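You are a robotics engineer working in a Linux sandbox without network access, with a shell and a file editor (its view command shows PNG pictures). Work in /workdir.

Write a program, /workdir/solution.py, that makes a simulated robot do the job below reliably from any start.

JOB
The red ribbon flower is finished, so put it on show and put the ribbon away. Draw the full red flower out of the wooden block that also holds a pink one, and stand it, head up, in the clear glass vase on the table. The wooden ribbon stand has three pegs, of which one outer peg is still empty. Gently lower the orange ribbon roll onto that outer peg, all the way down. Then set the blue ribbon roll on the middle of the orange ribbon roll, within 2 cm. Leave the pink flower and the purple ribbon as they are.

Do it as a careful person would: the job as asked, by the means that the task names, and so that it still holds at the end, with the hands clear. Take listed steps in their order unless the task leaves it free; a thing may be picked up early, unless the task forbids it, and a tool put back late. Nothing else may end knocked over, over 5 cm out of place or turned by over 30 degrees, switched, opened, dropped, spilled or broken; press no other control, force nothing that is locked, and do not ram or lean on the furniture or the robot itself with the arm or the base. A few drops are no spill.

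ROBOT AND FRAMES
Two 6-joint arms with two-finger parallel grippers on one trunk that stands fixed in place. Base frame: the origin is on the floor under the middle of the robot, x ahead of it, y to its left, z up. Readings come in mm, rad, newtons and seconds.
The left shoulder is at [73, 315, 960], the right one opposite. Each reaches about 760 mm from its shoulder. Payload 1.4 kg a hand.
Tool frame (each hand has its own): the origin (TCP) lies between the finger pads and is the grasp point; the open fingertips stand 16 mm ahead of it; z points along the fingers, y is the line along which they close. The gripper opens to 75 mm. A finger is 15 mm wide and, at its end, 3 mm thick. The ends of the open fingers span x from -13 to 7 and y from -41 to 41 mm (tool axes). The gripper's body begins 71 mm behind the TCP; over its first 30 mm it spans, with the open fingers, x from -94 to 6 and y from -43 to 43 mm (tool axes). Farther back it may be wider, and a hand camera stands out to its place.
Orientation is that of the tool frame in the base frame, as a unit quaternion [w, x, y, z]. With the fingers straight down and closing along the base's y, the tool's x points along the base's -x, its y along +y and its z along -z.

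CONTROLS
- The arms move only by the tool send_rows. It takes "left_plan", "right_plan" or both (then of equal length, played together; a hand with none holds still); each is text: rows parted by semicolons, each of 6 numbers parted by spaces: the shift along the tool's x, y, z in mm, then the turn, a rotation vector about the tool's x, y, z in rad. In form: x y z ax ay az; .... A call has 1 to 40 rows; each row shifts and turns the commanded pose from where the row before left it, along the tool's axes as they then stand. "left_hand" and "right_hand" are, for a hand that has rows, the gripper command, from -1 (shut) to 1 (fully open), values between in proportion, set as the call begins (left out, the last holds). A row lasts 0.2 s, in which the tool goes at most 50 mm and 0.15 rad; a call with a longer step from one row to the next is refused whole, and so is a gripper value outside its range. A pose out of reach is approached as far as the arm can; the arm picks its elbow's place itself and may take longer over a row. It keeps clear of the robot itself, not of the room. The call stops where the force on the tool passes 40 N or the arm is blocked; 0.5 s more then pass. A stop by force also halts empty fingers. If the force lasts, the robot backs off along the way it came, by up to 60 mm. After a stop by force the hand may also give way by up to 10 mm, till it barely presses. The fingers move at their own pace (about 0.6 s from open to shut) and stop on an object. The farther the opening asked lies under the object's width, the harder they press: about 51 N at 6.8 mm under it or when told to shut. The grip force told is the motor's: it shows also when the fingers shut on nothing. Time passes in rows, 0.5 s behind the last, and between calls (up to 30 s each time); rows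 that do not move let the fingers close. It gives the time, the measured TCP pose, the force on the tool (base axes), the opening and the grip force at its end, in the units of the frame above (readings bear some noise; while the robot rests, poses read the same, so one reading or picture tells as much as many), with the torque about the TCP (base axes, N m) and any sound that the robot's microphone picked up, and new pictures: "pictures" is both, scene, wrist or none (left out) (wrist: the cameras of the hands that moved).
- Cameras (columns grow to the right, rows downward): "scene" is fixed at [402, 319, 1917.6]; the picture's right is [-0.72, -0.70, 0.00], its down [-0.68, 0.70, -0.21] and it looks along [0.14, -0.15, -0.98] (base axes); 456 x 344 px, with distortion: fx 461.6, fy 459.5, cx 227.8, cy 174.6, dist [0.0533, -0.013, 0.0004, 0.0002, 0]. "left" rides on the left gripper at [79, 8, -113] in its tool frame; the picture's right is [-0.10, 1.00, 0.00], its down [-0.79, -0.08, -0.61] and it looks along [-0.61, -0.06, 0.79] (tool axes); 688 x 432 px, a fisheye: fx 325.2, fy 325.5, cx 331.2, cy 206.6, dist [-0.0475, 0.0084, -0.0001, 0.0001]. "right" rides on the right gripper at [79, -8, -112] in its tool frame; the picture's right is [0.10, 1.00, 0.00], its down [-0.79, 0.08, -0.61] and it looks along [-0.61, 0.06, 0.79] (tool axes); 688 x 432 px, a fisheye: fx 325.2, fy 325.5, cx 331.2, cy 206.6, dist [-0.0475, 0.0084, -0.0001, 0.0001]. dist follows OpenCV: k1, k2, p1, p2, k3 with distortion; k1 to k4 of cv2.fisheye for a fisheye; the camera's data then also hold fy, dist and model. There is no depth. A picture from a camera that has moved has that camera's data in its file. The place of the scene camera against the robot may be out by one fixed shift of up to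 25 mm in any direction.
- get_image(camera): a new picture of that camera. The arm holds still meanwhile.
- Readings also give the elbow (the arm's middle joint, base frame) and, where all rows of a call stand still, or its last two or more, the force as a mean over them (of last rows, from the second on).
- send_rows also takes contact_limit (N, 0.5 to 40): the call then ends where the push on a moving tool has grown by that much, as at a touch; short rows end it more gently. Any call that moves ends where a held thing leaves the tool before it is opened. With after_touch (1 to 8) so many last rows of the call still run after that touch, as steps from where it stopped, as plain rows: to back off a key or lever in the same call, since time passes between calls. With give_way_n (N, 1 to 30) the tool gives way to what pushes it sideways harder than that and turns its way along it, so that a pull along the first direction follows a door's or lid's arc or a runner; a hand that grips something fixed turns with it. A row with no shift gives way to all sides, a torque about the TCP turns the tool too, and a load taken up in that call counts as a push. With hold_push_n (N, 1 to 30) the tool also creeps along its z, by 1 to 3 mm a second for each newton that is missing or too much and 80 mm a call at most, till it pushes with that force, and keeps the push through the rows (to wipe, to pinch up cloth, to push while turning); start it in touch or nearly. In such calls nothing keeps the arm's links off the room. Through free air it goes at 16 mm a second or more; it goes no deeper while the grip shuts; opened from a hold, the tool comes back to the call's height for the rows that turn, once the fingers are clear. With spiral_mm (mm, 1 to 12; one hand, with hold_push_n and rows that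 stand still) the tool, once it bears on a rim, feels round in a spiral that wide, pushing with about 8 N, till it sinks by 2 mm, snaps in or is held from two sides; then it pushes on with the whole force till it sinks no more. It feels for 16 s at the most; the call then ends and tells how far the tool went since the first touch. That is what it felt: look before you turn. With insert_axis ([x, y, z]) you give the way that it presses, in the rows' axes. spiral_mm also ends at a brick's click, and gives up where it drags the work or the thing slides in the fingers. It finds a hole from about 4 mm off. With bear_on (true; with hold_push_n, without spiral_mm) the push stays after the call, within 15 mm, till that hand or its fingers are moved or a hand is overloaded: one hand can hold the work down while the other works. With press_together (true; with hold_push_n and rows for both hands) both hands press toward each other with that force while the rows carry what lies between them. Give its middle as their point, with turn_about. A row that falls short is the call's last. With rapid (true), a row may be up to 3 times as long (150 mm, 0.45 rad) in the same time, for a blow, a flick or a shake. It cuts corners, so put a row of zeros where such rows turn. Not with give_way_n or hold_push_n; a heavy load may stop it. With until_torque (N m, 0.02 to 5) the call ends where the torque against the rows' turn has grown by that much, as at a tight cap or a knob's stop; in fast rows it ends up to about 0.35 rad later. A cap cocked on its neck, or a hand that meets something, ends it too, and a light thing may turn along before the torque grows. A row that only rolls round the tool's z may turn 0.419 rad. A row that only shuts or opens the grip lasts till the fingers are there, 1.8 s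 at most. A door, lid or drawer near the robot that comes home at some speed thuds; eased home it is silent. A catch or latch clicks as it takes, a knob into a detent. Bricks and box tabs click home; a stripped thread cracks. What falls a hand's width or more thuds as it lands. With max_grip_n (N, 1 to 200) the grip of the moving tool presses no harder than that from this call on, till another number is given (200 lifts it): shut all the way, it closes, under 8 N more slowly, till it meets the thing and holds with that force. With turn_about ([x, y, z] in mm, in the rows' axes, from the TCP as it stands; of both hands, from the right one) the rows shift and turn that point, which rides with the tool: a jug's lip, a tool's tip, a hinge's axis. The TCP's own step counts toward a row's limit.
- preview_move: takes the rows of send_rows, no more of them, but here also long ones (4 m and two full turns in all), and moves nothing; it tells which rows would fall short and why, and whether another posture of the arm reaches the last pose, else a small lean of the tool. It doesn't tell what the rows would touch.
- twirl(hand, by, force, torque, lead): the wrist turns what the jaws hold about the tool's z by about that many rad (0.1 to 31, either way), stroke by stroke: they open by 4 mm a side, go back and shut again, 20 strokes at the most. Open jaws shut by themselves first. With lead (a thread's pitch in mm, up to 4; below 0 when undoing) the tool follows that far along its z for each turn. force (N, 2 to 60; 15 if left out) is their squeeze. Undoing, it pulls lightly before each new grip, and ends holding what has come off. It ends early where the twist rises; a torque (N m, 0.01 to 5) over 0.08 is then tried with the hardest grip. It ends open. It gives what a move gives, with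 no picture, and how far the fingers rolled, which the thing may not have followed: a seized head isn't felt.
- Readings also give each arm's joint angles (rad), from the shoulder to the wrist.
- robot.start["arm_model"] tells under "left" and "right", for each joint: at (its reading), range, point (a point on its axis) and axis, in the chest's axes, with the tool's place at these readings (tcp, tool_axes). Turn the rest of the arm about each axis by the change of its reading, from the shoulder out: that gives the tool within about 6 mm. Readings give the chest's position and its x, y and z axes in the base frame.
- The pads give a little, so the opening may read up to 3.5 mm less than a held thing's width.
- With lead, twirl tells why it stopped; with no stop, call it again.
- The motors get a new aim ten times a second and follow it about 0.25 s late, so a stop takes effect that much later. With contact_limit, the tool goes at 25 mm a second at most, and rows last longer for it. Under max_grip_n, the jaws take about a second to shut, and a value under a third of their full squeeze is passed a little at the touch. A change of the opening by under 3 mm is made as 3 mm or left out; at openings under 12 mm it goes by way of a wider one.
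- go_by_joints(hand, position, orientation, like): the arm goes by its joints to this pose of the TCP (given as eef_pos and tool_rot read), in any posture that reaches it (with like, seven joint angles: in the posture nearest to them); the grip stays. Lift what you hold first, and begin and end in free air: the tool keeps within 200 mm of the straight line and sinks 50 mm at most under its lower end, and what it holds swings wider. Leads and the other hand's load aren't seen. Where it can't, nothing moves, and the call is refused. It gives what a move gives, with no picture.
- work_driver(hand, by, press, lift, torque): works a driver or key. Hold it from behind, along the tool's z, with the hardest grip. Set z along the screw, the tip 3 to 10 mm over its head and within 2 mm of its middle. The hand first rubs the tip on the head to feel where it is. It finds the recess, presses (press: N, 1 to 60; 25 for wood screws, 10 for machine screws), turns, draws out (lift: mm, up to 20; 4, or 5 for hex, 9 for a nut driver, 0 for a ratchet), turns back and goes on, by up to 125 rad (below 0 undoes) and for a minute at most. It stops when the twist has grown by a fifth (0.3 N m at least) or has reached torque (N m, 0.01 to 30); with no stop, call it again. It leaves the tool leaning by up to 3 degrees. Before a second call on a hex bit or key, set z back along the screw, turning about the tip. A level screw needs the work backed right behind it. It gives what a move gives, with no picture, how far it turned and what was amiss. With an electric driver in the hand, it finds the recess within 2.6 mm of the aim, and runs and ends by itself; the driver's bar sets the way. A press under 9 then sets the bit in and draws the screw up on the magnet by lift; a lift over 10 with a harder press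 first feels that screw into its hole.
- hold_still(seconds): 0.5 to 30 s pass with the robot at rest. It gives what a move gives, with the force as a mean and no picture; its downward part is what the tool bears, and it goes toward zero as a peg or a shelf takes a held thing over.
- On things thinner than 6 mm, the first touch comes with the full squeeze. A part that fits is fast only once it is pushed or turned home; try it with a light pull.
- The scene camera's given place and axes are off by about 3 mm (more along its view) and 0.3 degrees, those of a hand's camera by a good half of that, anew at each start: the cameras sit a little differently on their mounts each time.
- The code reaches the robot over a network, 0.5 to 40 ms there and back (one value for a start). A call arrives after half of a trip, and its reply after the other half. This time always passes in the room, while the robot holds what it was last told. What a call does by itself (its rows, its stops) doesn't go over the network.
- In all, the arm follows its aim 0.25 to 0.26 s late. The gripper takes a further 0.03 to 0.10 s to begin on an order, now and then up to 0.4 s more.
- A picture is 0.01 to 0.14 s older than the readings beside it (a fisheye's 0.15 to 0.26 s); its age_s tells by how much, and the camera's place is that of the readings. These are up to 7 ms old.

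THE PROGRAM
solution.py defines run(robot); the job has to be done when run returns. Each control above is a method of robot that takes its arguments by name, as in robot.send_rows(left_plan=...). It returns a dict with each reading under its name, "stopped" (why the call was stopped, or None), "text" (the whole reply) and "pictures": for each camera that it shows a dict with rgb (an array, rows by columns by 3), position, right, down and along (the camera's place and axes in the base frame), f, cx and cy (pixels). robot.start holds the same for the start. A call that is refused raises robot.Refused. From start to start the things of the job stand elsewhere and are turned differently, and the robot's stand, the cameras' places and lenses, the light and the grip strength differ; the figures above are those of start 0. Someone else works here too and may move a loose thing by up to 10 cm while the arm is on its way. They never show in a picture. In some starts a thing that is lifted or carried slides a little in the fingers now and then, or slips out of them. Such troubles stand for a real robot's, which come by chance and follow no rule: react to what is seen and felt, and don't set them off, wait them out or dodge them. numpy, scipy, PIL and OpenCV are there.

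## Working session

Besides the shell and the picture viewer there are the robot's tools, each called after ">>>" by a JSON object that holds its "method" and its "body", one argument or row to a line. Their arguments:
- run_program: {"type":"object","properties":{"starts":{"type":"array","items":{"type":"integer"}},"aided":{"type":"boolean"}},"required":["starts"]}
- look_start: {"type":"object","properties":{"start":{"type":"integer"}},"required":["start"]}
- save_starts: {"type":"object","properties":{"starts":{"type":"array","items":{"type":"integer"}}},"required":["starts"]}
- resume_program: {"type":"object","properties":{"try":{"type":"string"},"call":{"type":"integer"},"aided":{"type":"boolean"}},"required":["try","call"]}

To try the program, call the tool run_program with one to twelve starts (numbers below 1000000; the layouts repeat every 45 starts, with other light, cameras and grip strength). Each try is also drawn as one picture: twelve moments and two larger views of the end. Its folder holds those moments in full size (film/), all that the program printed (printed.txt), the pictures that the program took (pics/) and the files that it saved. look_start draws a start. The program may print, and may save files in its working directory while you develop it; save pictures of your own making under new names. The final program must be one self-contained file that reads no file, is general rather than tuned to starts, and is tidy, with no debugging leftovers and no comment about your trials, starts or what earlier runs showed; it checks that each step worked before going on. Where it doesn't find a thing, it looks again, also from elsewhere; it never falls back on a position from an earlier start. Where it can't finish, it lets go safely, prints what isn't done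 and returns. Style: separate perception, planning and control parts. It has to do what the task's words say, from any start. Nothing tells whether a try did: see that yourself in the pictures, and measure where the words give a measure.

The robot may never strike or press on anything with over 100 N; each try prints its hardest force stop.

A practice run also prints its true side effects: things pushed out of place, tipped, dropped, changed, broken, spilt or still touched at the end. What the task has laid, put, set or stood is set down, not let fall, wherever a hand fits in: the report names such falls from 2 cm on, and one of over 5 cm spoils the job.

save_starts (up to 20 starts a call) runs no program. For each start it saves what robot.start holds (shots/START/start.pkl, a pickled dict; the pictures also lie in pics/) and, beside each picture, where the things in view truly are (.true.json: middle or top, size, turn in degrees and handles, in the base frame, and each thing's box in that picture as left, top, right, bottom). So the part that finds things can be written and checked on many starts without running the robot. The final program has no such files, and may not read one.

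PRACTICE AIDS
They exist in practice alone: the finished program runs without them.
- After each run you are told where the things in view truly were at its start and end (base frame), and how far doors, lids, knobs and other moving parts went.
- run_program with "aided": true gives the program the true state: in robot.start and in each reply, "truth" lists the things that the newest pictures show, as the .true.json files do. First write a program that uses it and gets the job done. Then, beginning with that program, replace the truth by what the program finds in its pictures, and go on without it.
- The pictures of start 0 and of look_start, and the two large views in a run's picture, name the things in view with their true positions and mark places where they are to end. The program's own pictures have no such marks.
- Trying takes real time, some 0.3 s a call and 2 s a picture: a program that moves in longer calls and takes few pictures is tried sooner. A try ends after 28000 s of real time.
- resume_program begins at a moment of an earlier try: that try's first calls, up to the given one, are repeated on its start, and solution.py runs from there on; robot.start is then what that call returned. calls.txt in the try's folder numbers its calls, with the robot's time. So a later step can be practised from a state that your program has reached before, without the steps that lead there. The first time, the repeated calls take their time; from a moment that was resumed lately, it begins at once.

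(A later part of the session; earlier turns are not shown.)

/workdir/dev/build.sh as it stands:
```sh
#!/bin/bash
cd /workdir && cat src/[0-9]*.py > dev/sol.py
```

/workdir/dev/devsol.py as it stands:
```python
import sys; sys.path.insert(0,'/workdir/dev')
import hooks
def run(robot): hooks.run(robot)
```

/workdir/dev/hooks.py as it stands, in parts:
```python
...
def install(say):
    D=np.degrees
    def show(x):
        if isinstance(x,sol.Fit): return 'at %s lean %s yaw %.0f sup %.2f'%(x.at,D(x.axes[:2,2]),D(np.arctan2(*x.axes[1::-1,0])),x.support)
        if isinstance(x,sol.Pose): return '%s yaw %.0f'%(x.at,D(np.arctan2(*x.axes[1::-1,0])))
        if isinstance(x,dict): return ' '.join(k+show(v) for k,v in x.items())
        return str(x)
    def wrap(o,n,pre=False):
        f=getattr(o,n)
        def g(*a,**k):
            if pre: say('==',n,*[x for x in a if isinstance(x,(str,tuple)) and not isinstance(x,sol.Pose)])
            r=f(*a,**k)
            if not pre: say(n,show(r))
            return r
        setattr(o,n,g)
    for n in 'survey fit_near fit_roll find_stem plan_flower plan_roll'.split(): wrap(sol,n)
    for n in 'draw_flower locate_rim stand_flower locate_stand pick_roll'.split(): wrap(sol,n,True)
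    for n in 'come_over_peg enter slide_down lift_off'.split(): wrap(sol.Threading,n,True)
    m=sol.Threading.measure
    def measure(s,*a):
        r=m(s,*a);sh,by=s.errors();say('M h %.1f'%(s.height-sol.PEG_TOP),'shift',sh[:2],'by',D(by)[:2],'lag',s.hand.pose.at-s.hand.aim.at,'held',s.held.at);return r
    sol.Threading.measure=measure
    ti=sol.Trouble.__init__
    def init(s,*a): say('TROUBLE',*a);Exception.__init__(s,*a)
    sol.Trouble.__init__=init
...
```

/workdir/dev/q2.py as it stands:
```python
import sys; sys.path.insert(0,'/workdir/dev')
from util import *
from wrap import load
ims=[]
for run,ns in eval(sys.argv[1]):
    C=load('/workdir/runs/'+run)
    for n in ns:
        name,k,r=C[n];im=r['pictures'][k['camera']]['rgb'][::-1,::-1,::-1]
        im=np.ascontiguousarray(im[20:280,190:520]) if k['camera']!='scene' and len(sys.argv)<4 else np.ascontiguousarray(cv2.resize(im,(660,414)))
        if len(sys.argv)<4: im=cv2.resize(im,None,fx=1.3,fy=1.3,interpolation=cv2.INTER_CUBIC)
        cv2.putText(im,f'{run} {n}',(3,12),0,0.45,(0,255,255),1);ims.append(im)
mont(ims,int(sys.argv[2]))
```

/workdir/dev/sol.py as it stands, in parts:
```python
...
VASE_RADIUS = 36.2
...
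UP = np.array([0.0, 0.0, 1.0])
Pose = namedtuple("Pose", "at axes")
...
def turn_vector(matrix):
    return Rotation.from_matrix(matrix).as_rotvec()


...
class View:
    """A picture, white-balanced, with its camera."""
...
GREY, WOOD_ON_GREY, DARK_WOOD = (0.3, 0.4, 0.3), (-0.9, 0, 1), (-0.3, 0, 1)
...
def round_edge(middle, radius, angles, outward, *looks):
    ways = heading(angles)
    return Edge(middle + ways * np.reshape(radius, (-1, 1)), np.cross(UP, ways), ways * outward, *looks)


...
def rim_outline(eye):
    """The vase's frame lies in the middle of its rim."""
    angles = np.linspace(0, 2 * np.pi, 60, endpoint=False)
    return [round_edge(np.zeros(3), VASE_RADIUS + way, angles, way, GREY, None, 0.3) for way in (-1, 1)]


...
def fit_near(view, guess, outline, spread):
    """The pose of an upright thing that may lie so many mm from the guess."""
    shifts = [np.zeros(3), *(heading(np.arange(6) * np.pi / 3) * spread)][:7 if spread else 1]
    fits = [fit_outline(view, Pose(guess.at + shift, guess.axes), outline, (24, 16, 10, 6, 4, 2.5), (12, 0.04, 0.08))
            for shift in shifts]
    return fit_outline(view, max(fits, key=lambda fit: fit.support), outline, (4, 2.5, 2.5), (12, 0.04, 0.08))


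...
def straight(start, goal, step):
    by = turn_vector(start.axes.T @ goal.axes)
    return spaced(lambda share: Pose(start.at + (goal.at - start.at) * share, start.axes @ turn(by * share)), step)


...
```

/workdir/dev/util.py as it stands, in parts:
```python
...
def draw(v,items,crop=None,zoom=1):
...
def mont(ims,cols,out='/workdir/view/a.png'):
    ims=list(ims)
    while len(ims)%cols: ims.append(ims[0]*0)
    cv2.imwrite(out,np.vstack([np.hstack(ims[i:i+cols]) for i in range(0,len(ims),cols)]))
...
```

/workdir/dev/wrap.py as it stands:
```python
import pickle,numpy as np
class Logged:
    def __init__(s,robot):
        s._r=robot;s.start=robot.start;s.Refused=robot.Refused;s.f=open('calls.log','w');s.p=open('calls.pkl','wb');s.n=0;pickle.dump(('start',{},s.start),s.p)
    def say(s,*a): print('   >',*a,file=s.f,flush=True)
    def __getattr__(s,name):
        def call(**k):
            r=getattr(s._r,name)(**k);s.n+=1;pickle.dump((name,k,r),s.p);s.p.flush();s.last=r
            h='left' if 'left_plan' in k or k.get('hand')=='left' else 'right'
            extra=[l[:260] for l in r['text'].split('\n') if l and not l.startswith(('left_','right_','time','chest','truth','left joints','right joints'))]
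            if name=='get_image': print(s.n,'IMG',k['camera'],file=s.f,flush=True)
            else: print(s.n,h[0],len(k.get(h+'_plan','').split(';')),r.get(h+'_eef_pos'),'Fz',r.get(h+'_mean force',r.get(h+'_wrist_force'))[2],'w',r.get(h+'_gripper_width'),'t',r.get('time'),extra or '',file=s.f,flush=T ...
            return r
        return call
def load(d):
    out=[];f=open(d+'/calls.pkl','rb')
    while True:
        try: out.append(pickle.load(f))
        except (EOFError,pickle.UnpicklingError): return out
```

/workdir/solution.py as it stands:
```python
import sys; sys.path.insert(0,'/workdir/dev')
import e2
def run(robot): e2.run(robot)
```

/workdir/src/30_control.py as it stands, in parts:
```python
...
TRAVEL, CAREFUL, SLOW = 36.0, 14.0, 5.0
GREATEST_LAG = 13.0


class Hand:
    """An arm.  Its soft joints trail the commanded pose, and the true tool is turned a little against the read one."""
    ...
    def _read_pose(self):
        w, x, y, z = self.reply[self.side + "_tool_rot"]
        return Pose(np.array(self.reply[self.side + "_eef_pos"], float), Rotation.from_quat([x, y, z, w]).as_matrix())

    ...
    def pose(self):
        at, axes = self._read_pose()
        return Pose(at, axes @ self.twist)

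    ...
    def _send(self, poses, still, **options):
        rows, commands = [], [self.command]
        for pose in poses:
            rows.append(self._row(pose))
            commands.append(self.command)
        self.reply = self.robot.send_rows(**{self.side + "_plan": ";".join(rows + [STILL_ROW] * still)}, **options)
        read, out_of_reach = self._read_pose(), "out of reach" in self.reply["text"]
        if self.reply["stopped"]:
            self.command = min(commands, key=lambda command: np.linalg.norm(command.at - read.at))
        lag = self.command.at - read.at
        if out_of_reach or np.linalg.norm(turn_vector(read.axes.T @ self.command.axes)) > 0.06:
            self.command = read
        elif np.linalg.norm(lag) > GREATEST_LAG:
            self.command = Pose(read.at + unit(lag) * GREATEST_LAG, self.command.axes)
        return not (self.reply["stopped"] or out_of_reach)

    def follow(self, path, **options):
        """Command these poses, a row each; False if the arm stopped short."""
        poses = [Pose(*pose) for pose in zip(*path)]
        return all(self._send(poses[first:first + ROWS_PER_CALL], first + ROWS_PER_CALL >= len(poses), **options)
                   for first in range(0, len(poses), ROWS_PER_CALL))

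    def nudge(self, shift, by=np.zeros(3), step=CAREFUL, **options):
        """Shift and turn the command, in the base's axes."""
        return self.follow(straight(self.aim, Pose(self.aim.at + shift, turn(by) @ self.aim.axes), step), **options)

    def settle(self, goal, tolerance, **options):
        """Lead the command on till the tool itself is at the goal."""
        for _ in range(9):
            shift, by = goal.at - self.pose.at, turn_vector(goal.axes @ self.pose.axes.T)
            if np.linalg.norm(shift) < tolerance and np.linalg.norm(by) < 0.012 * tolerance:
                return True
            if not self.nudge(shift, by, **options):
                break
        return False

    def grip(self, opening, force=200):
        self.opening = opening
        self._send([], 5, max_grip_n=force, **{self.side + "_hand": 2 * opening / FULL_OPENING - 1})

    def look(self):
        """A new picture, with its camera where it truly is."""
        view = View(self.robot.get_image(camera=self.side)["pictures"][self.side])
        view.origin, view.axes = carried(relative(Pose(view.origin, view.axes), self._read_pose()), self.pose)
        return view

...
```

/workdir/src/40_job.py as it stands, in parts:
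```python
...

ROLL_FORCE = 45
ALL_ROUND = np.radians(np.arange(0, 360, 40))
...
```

```bash
cd /workdir && sed -n 8,30p runs/017_start11/calls.log | cut -c1-330; python3 dev/fr.py 019_start1 4 60
```

```text
   > == draw_flower
6 l 20 [416.8, 447.9, 896.6] Fz -0.2 w 75.0 t 16.5 
7 IMG left
   > fit_near at [441.3 316.6 756.5] lean [4.3 2. ] yaw 0 sup 0.99
   > find_stem (array([524.9, 320.4, 809.3]), array([520.9, 317.5, 922.3]))
8 l 5 [417.5, 448.0, 896.7] Fz -0.03 w 50.0 t 19.4 
9 l 7 [505.1, 403.4, 893.7] Fz 2.4 w 50.0 t 21.2 ["left hand out of reach, approached as far as the arm can: row 6 (row 6: the arm can't take that pose from this posture; short by 4.0 mm and 0.035 rad)"]
10 l 2 [509.6, 398.3, 895.6] Fz 1.2 w 50.0 t 22.2 
11 IMG left
   > find_stem (array([545. , 330.6, 810.3]), array([537. , 325.7, 923.1]))
   > find_stem (array([541.8, 329.3, 810.1]), array([537.8, 326.5, 923.1]))
12 l 4 [525.2, 362.0, 893.8] Fz 2.4 w 50.0 t 23.9 
13 l 2 [527.1, 363.5, 886.0] Fz -2.4 w 50.0 t 24.9 
14 l 2 [528.9, 364.4, 894.1] Fz -3.8 w 50.0 t 25.8 
15 IMG left
   > find_stem (array([536. , 326. , 809.8]), array([536. , 325.5, 923. ]))
   > find_stem (array([538.9, 327.7, 810. ]), array([535., 325., 923.]))
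16 l 3 [531.2, 341.0, 897.7] Fz -1.2 w 50.0 t 27.2 
17 l 2 [531.6, 341.2, 897.9] Fz 1.2 w 50.0 t 28.2 
18 l 2 [533.7, 342.4, 894.9] Fz 2.5 w 50.0 t 29.1 
19 l 2 [534.1, 342.2, 896.1] Fz 1.8 w 50.0 t 30.0 
20 l 2 [530.4, 340.8, 887.0] Fz -1.8 w 50.0 t 31.0 
21 l 2 [531.3, 341.3, 894.8] Fz 0.3 w 50.0 t 31.9 
  6 r dcmd [  569   313   427 -1299    -0    25] dq [  557   294   430 -1291     7     8] lag [    3    11     4    -6    -3     4] 75.0
  8 r dcmd [   -0   108   -17   -87    18    14] dq [   -2   111    -6   -90    10    11] lag [    4     8    -6    -3     5     7] 75.0
  9 r dcmd [    1    -4    -8     1     8     3] dq [    1    -2   -10     2     8     4] lag [    4     6    -4    -4     5     6] 75.0
 11 r dcmd [   -5    60     2   -64    12     1] dq [   -2    61    -1   -58    12     3] lag [    2     4    -1    -9     4     4] 75.0
 13 r dcmd [   -7    25     8   -35     5    -5] dq [   -4    22    -0   -28     2    -1] lag [   -1     8     7   -17     7     0] 75.0
 14 r dcmd [   -3     4     8    -8     3    -4] dq [    0    -1    12   -17    -2     2] lag [   -5    12     4    -7    11    -6] 75.0
 15 r dcmd [   -3     4    -4    11     4    -6] dq [   -4     4     2    -1     9    -8] lag [   -3    12    -2     5     6    -4] 75.0
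 16 r dcmd [    0     0     0     0     0     0] dq [   -1     1    -0     2     1    -3] lag [   -2    11    -2     3     5    -1] 54.2
 17 r dcmd [    0     0     0     0     0     0] dq [    0     0    -0     0    -0     0] lag [   -2    11    -1     3     5    -1] 54.2
 18 r dcmd [    0     0     0     0     0     0] dq [    0     1     1    -2    -0     1] lag [   -3    10    -2     5     5    -1] 54.0
 19 r dcmd [    0     0     0     0     0     0] dq [   -0    -0     0    -0     0    -0] lag [   -3    10    -3     6     5    -1] 54.0
 20 r dcmd [    0     0     0     0     0     0] dq [    0     0     0    -0    -0     0] lag [   -3    10    -3     6     5    -2] 53.6
 21 r dcmd [    0     0     0     0     0     0] dq [    0     0     0    -0     0     0] lag [   -3    10    -3     6     5    -2] 53.6
 22 r dcmd [    0     0     0     0     0     0] dq [  -44    -0    -2   -41  -110   -34] lag [   41    10    -1    47   115    32] 53.0
 23 r dcmd [    0     0     0     0     0     0] dq [    1     0     0    -1    -2    -0] lag [   41    10    -2    48   117    32] 53.0
 25 r dcmd [    0     0     0     0     0     0] dq [   38     1    -3    39   108    19] lag [    2     9     2     9     9    13] 75.0
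 26 r dcmd [   -0  -143   -66   209     0    -0] dq [    1  -126   -50   213     4     6] lag [    2    -8   -14     5     5     7] 75.0
 27 r dcmd [  -68    -2   -11    81   249  -442] dq [  -61    -5   -10    72   247  -424] lag [   -6    -5   -15    14     8   -11] 75.0
 29 r dcmd [  -25   112   -82   -40    22   -27] dq [  -26    99   -90   -21    21   -34] lag [   -5     8    -8    -5     9    -4] 75.0
 30 r dcmd [    1    13     6   -18    -0     7] dq [   -1    17    -2   -11     4     2] lag [   -3     4     0   -11     4     1] 75.0
 32 r dcmd [    7    51    12   -67    -5    10] dq [    4    45     9   -77    -1     5] lag [   -0    10     3    -1    -1     6] 75.0
 33 r dcmd [    3     7     3    10    -5     5] dq [   -1    10     2     7     2     3] lag [    3     7     4     2    -8     8] 75.0
 35 r dcmd [   10    20     9   -29   -11     6] dq [   10    17     9   -22   -17    10] lag [    2    11     5    -6    -2     4] 75.0
 36 r dcmd [    0     0     0     0     0     0] dq [    1     4     6    -2    -2    -1] lag [    2     7    -1    -4    -1     5] 54.6
 37 r dcmd [    0     0     0     0     0     0] dq [   -1     1    -1     1     2    -0] lag [    2     6    -1    -5    -3     5] 54.6
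 38 r dcmd [    0     0     0     0     0     0] dq [    1    -1     3    -5    -2     3] lag [    2     7    -4     0    -1     3] 54.3
 39 r dcmd [    0     0     0     0     0     0] dq [    0    -0     0    -0    -0     0] lag [    2     7    -4     1    -1     2] 54.3
 40 r dcmd [    0     0     0     0     0     0] dq [    0     0     0    -0     0     0] lag [    2     7    -4     1    -1     2] 54.2
 41 r dcmd [    0     0     0     0     0     0] dq [   -0    -0     0    -0     0    -0] lag [    2     7    -5     1    -1     2] 54.2
 42 r dcmd [    0     0     0     0     0     0] dq [  -10    -5    -7   -47   -53   -14] lag [   12    13     2    48    52    17] 53.6
 43 r dcmd [    0     0     0     0     0     0] dq [  -17    -0    -0    -7   -25    -4] lag [   29    13     2    55    78    21] 53.7
 45 r dcmd [    0     0     0     0     0     0] dq [   26    -0     0    42    67    12] lag [    3    13     2    13    10    10] 74.8
 46 r dcmd [    0  -130   -68   198    -0     0] dq [    1   -99   -57   202     2     6] lag [    2   -17   -10     9     8     4] 74.8
 47 r dcmd [  -66    69  -128   234   195  -482] dq [  -63    45  -134   238   199  -475] lag [   -1     7    -4     4     4    -3] 74.8
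 49 r dcmd [   -4    69    -0   -63     9    -6] dq [   -1    61     3   -65    -1    -1] lag [   -4    15    -8     6    13    -8] 74.8
 51 r dcmd [    5    52    13   -65     8     4] dq [    2    51     6   -62    15    -2] lag [   -0    16    -1     4     6    -2] 74.8
 52 r dcmd [    3     0     7    -3    -7     6] dq [    2     5     5    -1    -2    -0] lag [    1    11     2     2     2     5] 74.8
 54 r dcmd [    6    13    19   -41    -6    12] dq [    4    12    22   -44    -3    12] lag [    3    13    -1     5    -1     5] 74.8
 55 r dcmd [    0     0     0     0     0     0] dq [    2     4    -1    -4     3     5] lag [    1     8     0     9    -5    -0] 54.3
 56 r dcmd [    0     0     0     0     0     0] dq [    0     1    -2     2    -1    -0] lag [    1     7     2     6    -4     0] 54.3
 57 r dcmd [    0     0     0     0     0     0] dq [   -1    -0     0     4     1    -2] lag [    2     8     2     3    -4     2] 54.1
 58 r dcmd [    0     0     0     0     0     0] dq [   -0    -0     1    -0     0    -0] lag [    2     8     1     3    -4     2] 54.1
 59 r dcmd [    0     0     0     0     0     0] dq [    1    -1     1   -14     4     4] lag [    1     9     1    17    -8    -2] 54.1
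 60 r dcmd [    0     0     0     0     0     0] dq [    0    -1     0   -11     7    -1] lag [    1     9     0    28   -15    -1] 54.0
 61 r dcmd [    0     0     0     0     0     0] dq [  -55     0   -14   -55  -162   -22] lag [   56     9    14    83   147    21] 53.7
 62 r dcmd [    0     0     0     0     0     0] dq [   -0    -1     1    -1    -1    -0] lag [   56    10    13    84   148    21] 53.7
 64 r dcmd [    0     0     0     0     0     0] dq [   58     0    15    73   137    12] lag [   -2     9    -1    12    11     9] 74.8
 65 r dcmd [   -0  -116   -73   189     0    -0] dq [    0   -91   -64   192     0     3] lag [   -2   -16   -10     8    11     6] 74.8
 66 r dcmd [  -46   145  -259   378    82  -539] dq [  -46   117  -256   375    89  -524] lag [   -2    13   -13    11     4    -9] 74.8
 68 r dcmd [  -86    82   -41    24    -2  -110] dq [  -87    82   -44    31    -2  -114] lag [   -2    13   -11     5     4    -5] 74.8
 70 r dcmd [    8    36    25   -72     6    13] dq [    5    44    -1   -54    -1     2] lag [    1     5    16   -14    11     6] 74.8
 71 r dcmd [    3    -7    26   -19     7    11] dq [    0    -2    41   -32     7    11] lag [    3    -0     0    -0    11     6] 74.8
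 72 r dcmd [    3    -6   -16    15    -0     0] dq [    3    -2     0     5     3     2] lag [    3    -4   -15     9     8     4] 74.8
 73 r dcmd [   -1    -4   -16     9    -3    -3] dq [   -0     0   -27    19     1     1] lag [    3    -8    -5    -0     4     0] 74.8
 75 r dcmd [    4     7    30   -46    -3     2] dq [    1     2    15   -40    -0    -1] lag [    6    -2    11    -6     1     3] 74.8
 76 r dcmd [    3     7    14    -5    -2     3] dq [    3     0    22   -12    -1     4] lag [    6     4     3     1     0     2] 74.8
```

```bash
cd /workdir && python3 dev/q2.py "[('017_start11',[36,38,40]),('017_start1',[24,26,28])]" 3 full
```

```text
(no output)
```

View /workdir/view/a.png

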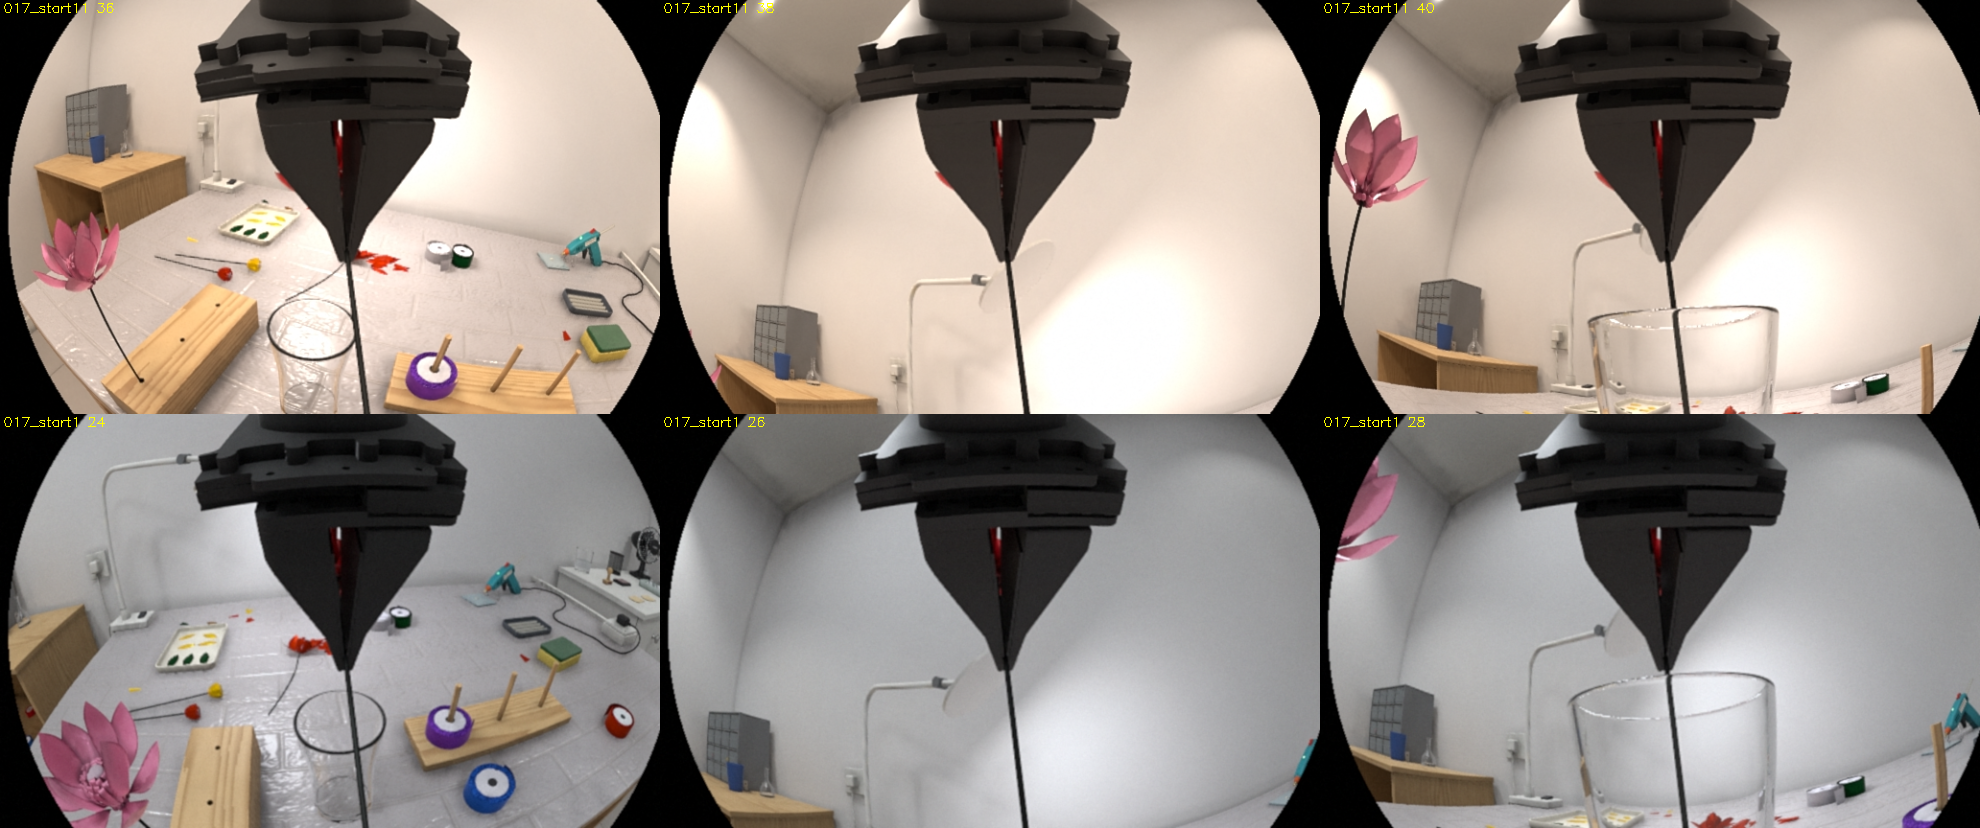

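```bash
cd /workdir && cat > dev/t_rim2.py <<'E'
import sys; sys.path.insert(0,'/workdir/dev')
from util import *
from wrap import load
def rim2(eye):
    if eye[2]>0: return rim_outline(eye)
    angles=np.arctan2(eye[1],eye[0])+np.linspace(-1.75,1.75,50)
    edges=[round_edge(UP*0.6*way,VASE_RADIUS+0.8*way,angles,way,GREY,None,0.3) for way in (-1,1)]
    return [e._replace(outward=e.outward+UP*way) for e,way in zip(edges,(-1,1))]
ims=[]
for run,n,g in (('017_start11',40,[461.7,191.5,885]),('017_start11',47,[465.7,185.1,883]),('017_start1',28,[527,48,890])):
    C=load('/workdir/runs/'+run);v=View(C[n][2]['pictures']['left'])
    g=np.array(g,float)
    for o in (rim_outline,rim2):
      for dz in (0,):
        fits=[fit_near(v,Pose(g+d,np.eye(3)),o,10) for d in ([0,0,0],[8,0,5],[-8,5,-5],[0,-8,8],[0,0,-8])]
        print(run,n,' '.join('%s %.2f'%(f.at.round(),f.support) for f in fits))
      ims.append(draw(v,[(fits[0],o)],(g,300),2))
mont(ims,2)
E
python3 dev/t_rim2.py
```

```text
017_start11 40 [457. 183. 882.] 0.38 [479. 197. 885.] 0.37 [463. 199. 883.] 0.43 [452. 169. 887.] 0.19 [471. 194. 884.] 0.39
017_start11 40 [509. 220. 887.] 0.62 [492. 198. 885.] 0.54 [500. 211. 886.] 0.57 [459. 175. 898.] 0.23 [506. 217. 887.] 0.57
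017_start11 47 [465. 189. 884.] 0.42 [467. 203. 885.] 0.35 [461. 202. 884.] 0.34 [442. 159. 887.] 0.25 [478. 180. 879.] 0.71
017_start11 47 [503. 190. 886.] 0.82 [523. 202. 890.] 0.88 [485. 195. 885.] 0.56 [470. 181. 901.] 0.27 [508. 198. 887.] 0.80
017_start1 28 [523.  48. 891.] 0.72 [523.  48. 891.] 0.72 [523.  48. 891.] 0.71 [523.  48. 891.] 0.69 [535.  67. 890.] 0.34
017_start1 28 [525.  48. 892.] 0.57 [553.  59. 905.] 0.67 [525.  48. 892.] 0.57 [525.  48. 892.] 0.57 [530.  58. 887.] 0.32
```

View /workdir/view/a.png

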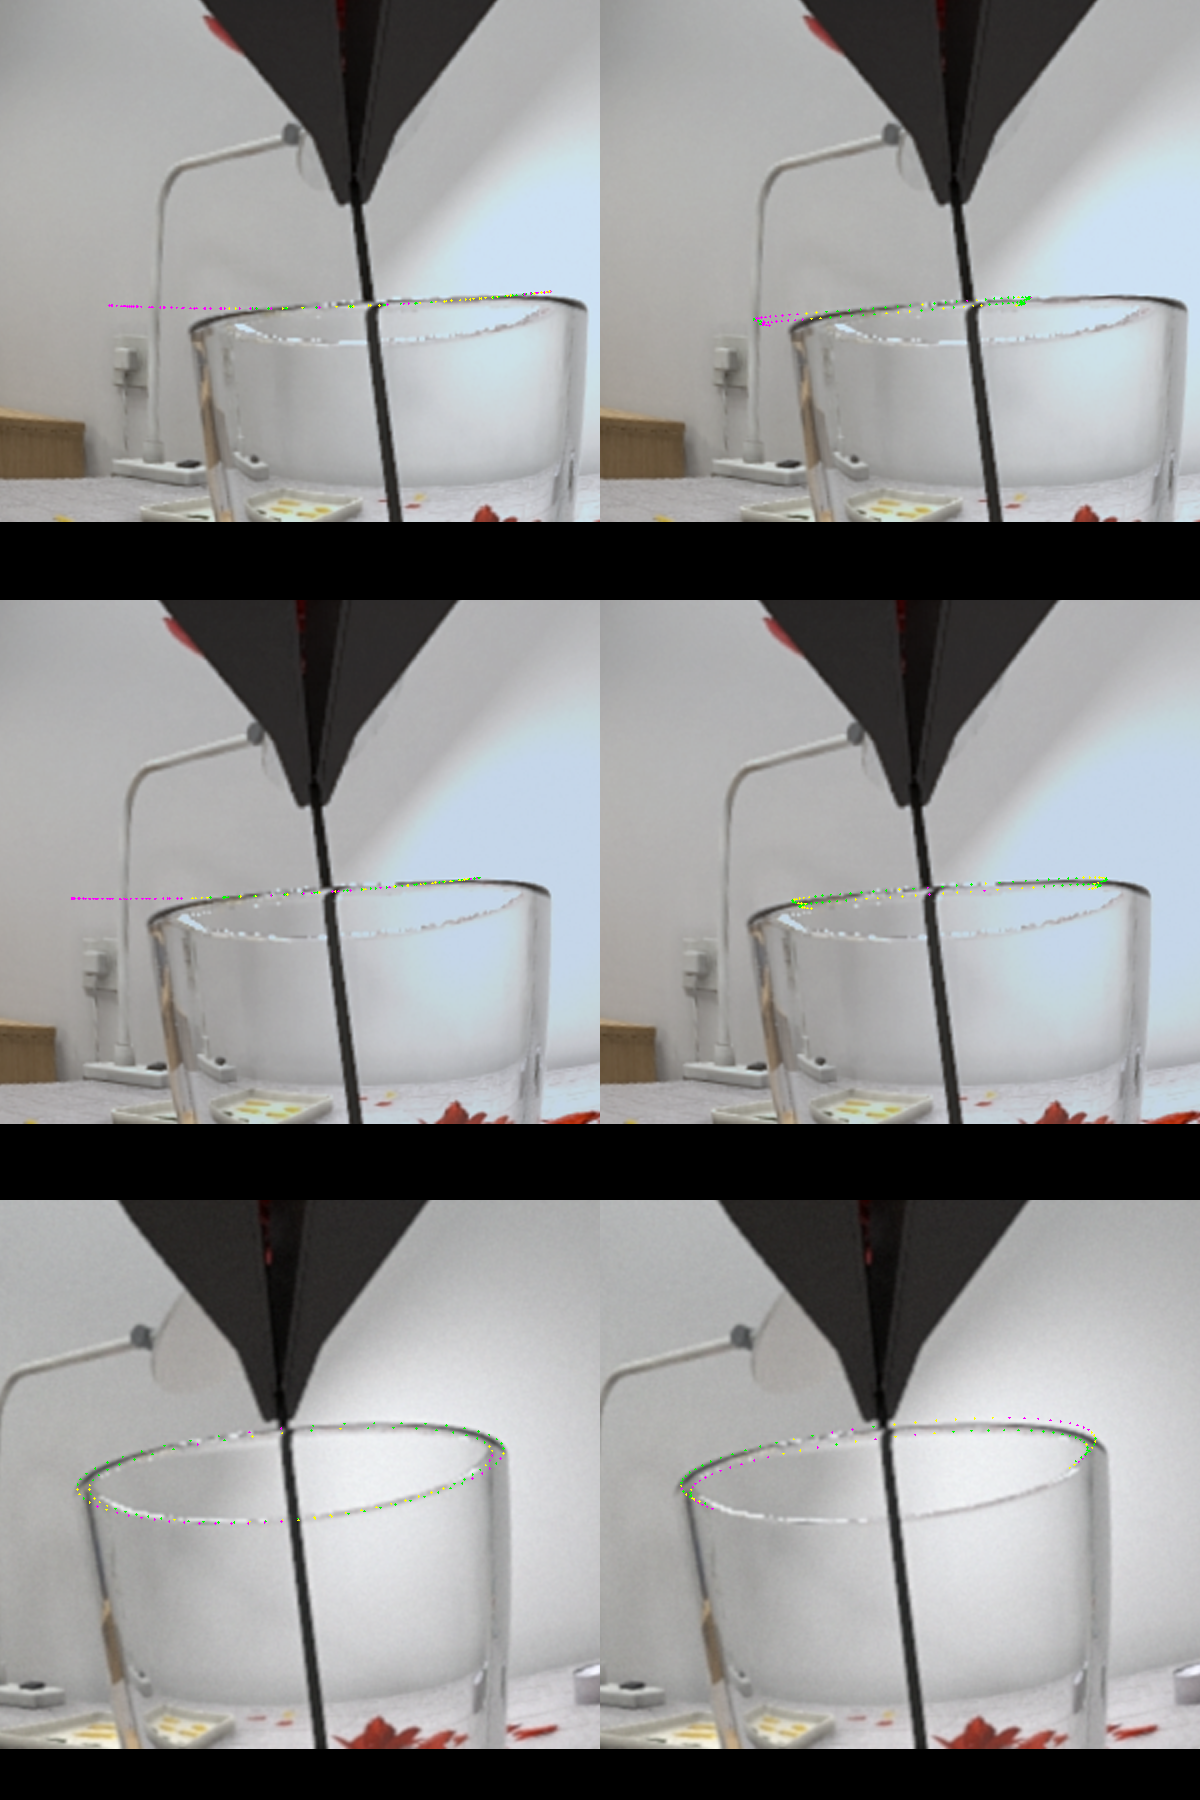

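```bash
cd /workdir && python3 - <<'E'
p='src/30_control.py';s=open(p).read()
old=s[s.index("        read, out_of_reach = self._read_pose()"):s.index("    def follow(")]
new='''        read, out_of_reach = self._read_pose(), "out of reach" in self.reply["text"]
        if out_of_reach:
            self.command = read
        elif self.reply["stopped"]:
            on_the_way = [Pose(*pose) for ends in zip(commands, commands[1:]) for pose in zip(*straight(*ends, 0.5))]
            self.command = min(commands + on_the_way, key=lambda command: np.linalg.norm(command.at - read.at))
        return not (self.reply["stopped"] or out_of_reach)

'''
s=s.replace(old,new).replace("GREATEST_LAG = 13.0\n","")
old=s[s.index("    def settle("):s.index("    def grip(")]
new='''    def settle(self, goal, tolerance, **options):
        """Lead the command on till the tool itself is at the goal; its height may be out by twice as much."""
        for gain in (1, 0.9, 0.7, 0.7, 0.6, 0.6, 0.5, 0.5, 0.5):
            shift, by = goal.at - self.pose.at, turn_vector(goal.axes @ self.pose.axes.T)
            if np.linalg.norm(shift * [1, 1, 0.5]) < tolerance and np.linalg.norm(by) < 0.015 * tolerance:
                return True
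            if not self.nudge(gain * shift, gain * by, **options):
                break
        return False

'''
s=s.replace(old,new);open(p,'w').write(s)
p='src/40_job.py';s=open(p).read()
s=s.replace("ROLL_FORCE = 45","ROLL_FORCE = 20");open(p,'w').write(s)
p='dev/hooks.py';s=open(p).read()
s=s.replace("    ti=sol.Trouble","""    st=sol.Hand.settle
    def settle(s,g,t,**k):
        r=st(s,g,t,**k)
        if k.get('step')==sol.SLOW: s.look()
        return r
    sol.Hand.settle=settle
    ti=sol.Trouble""");open(p,'w').write(s)
E
dev/build.sh; cp dev/devsol.py solution.py
```

```text
(no output)
```

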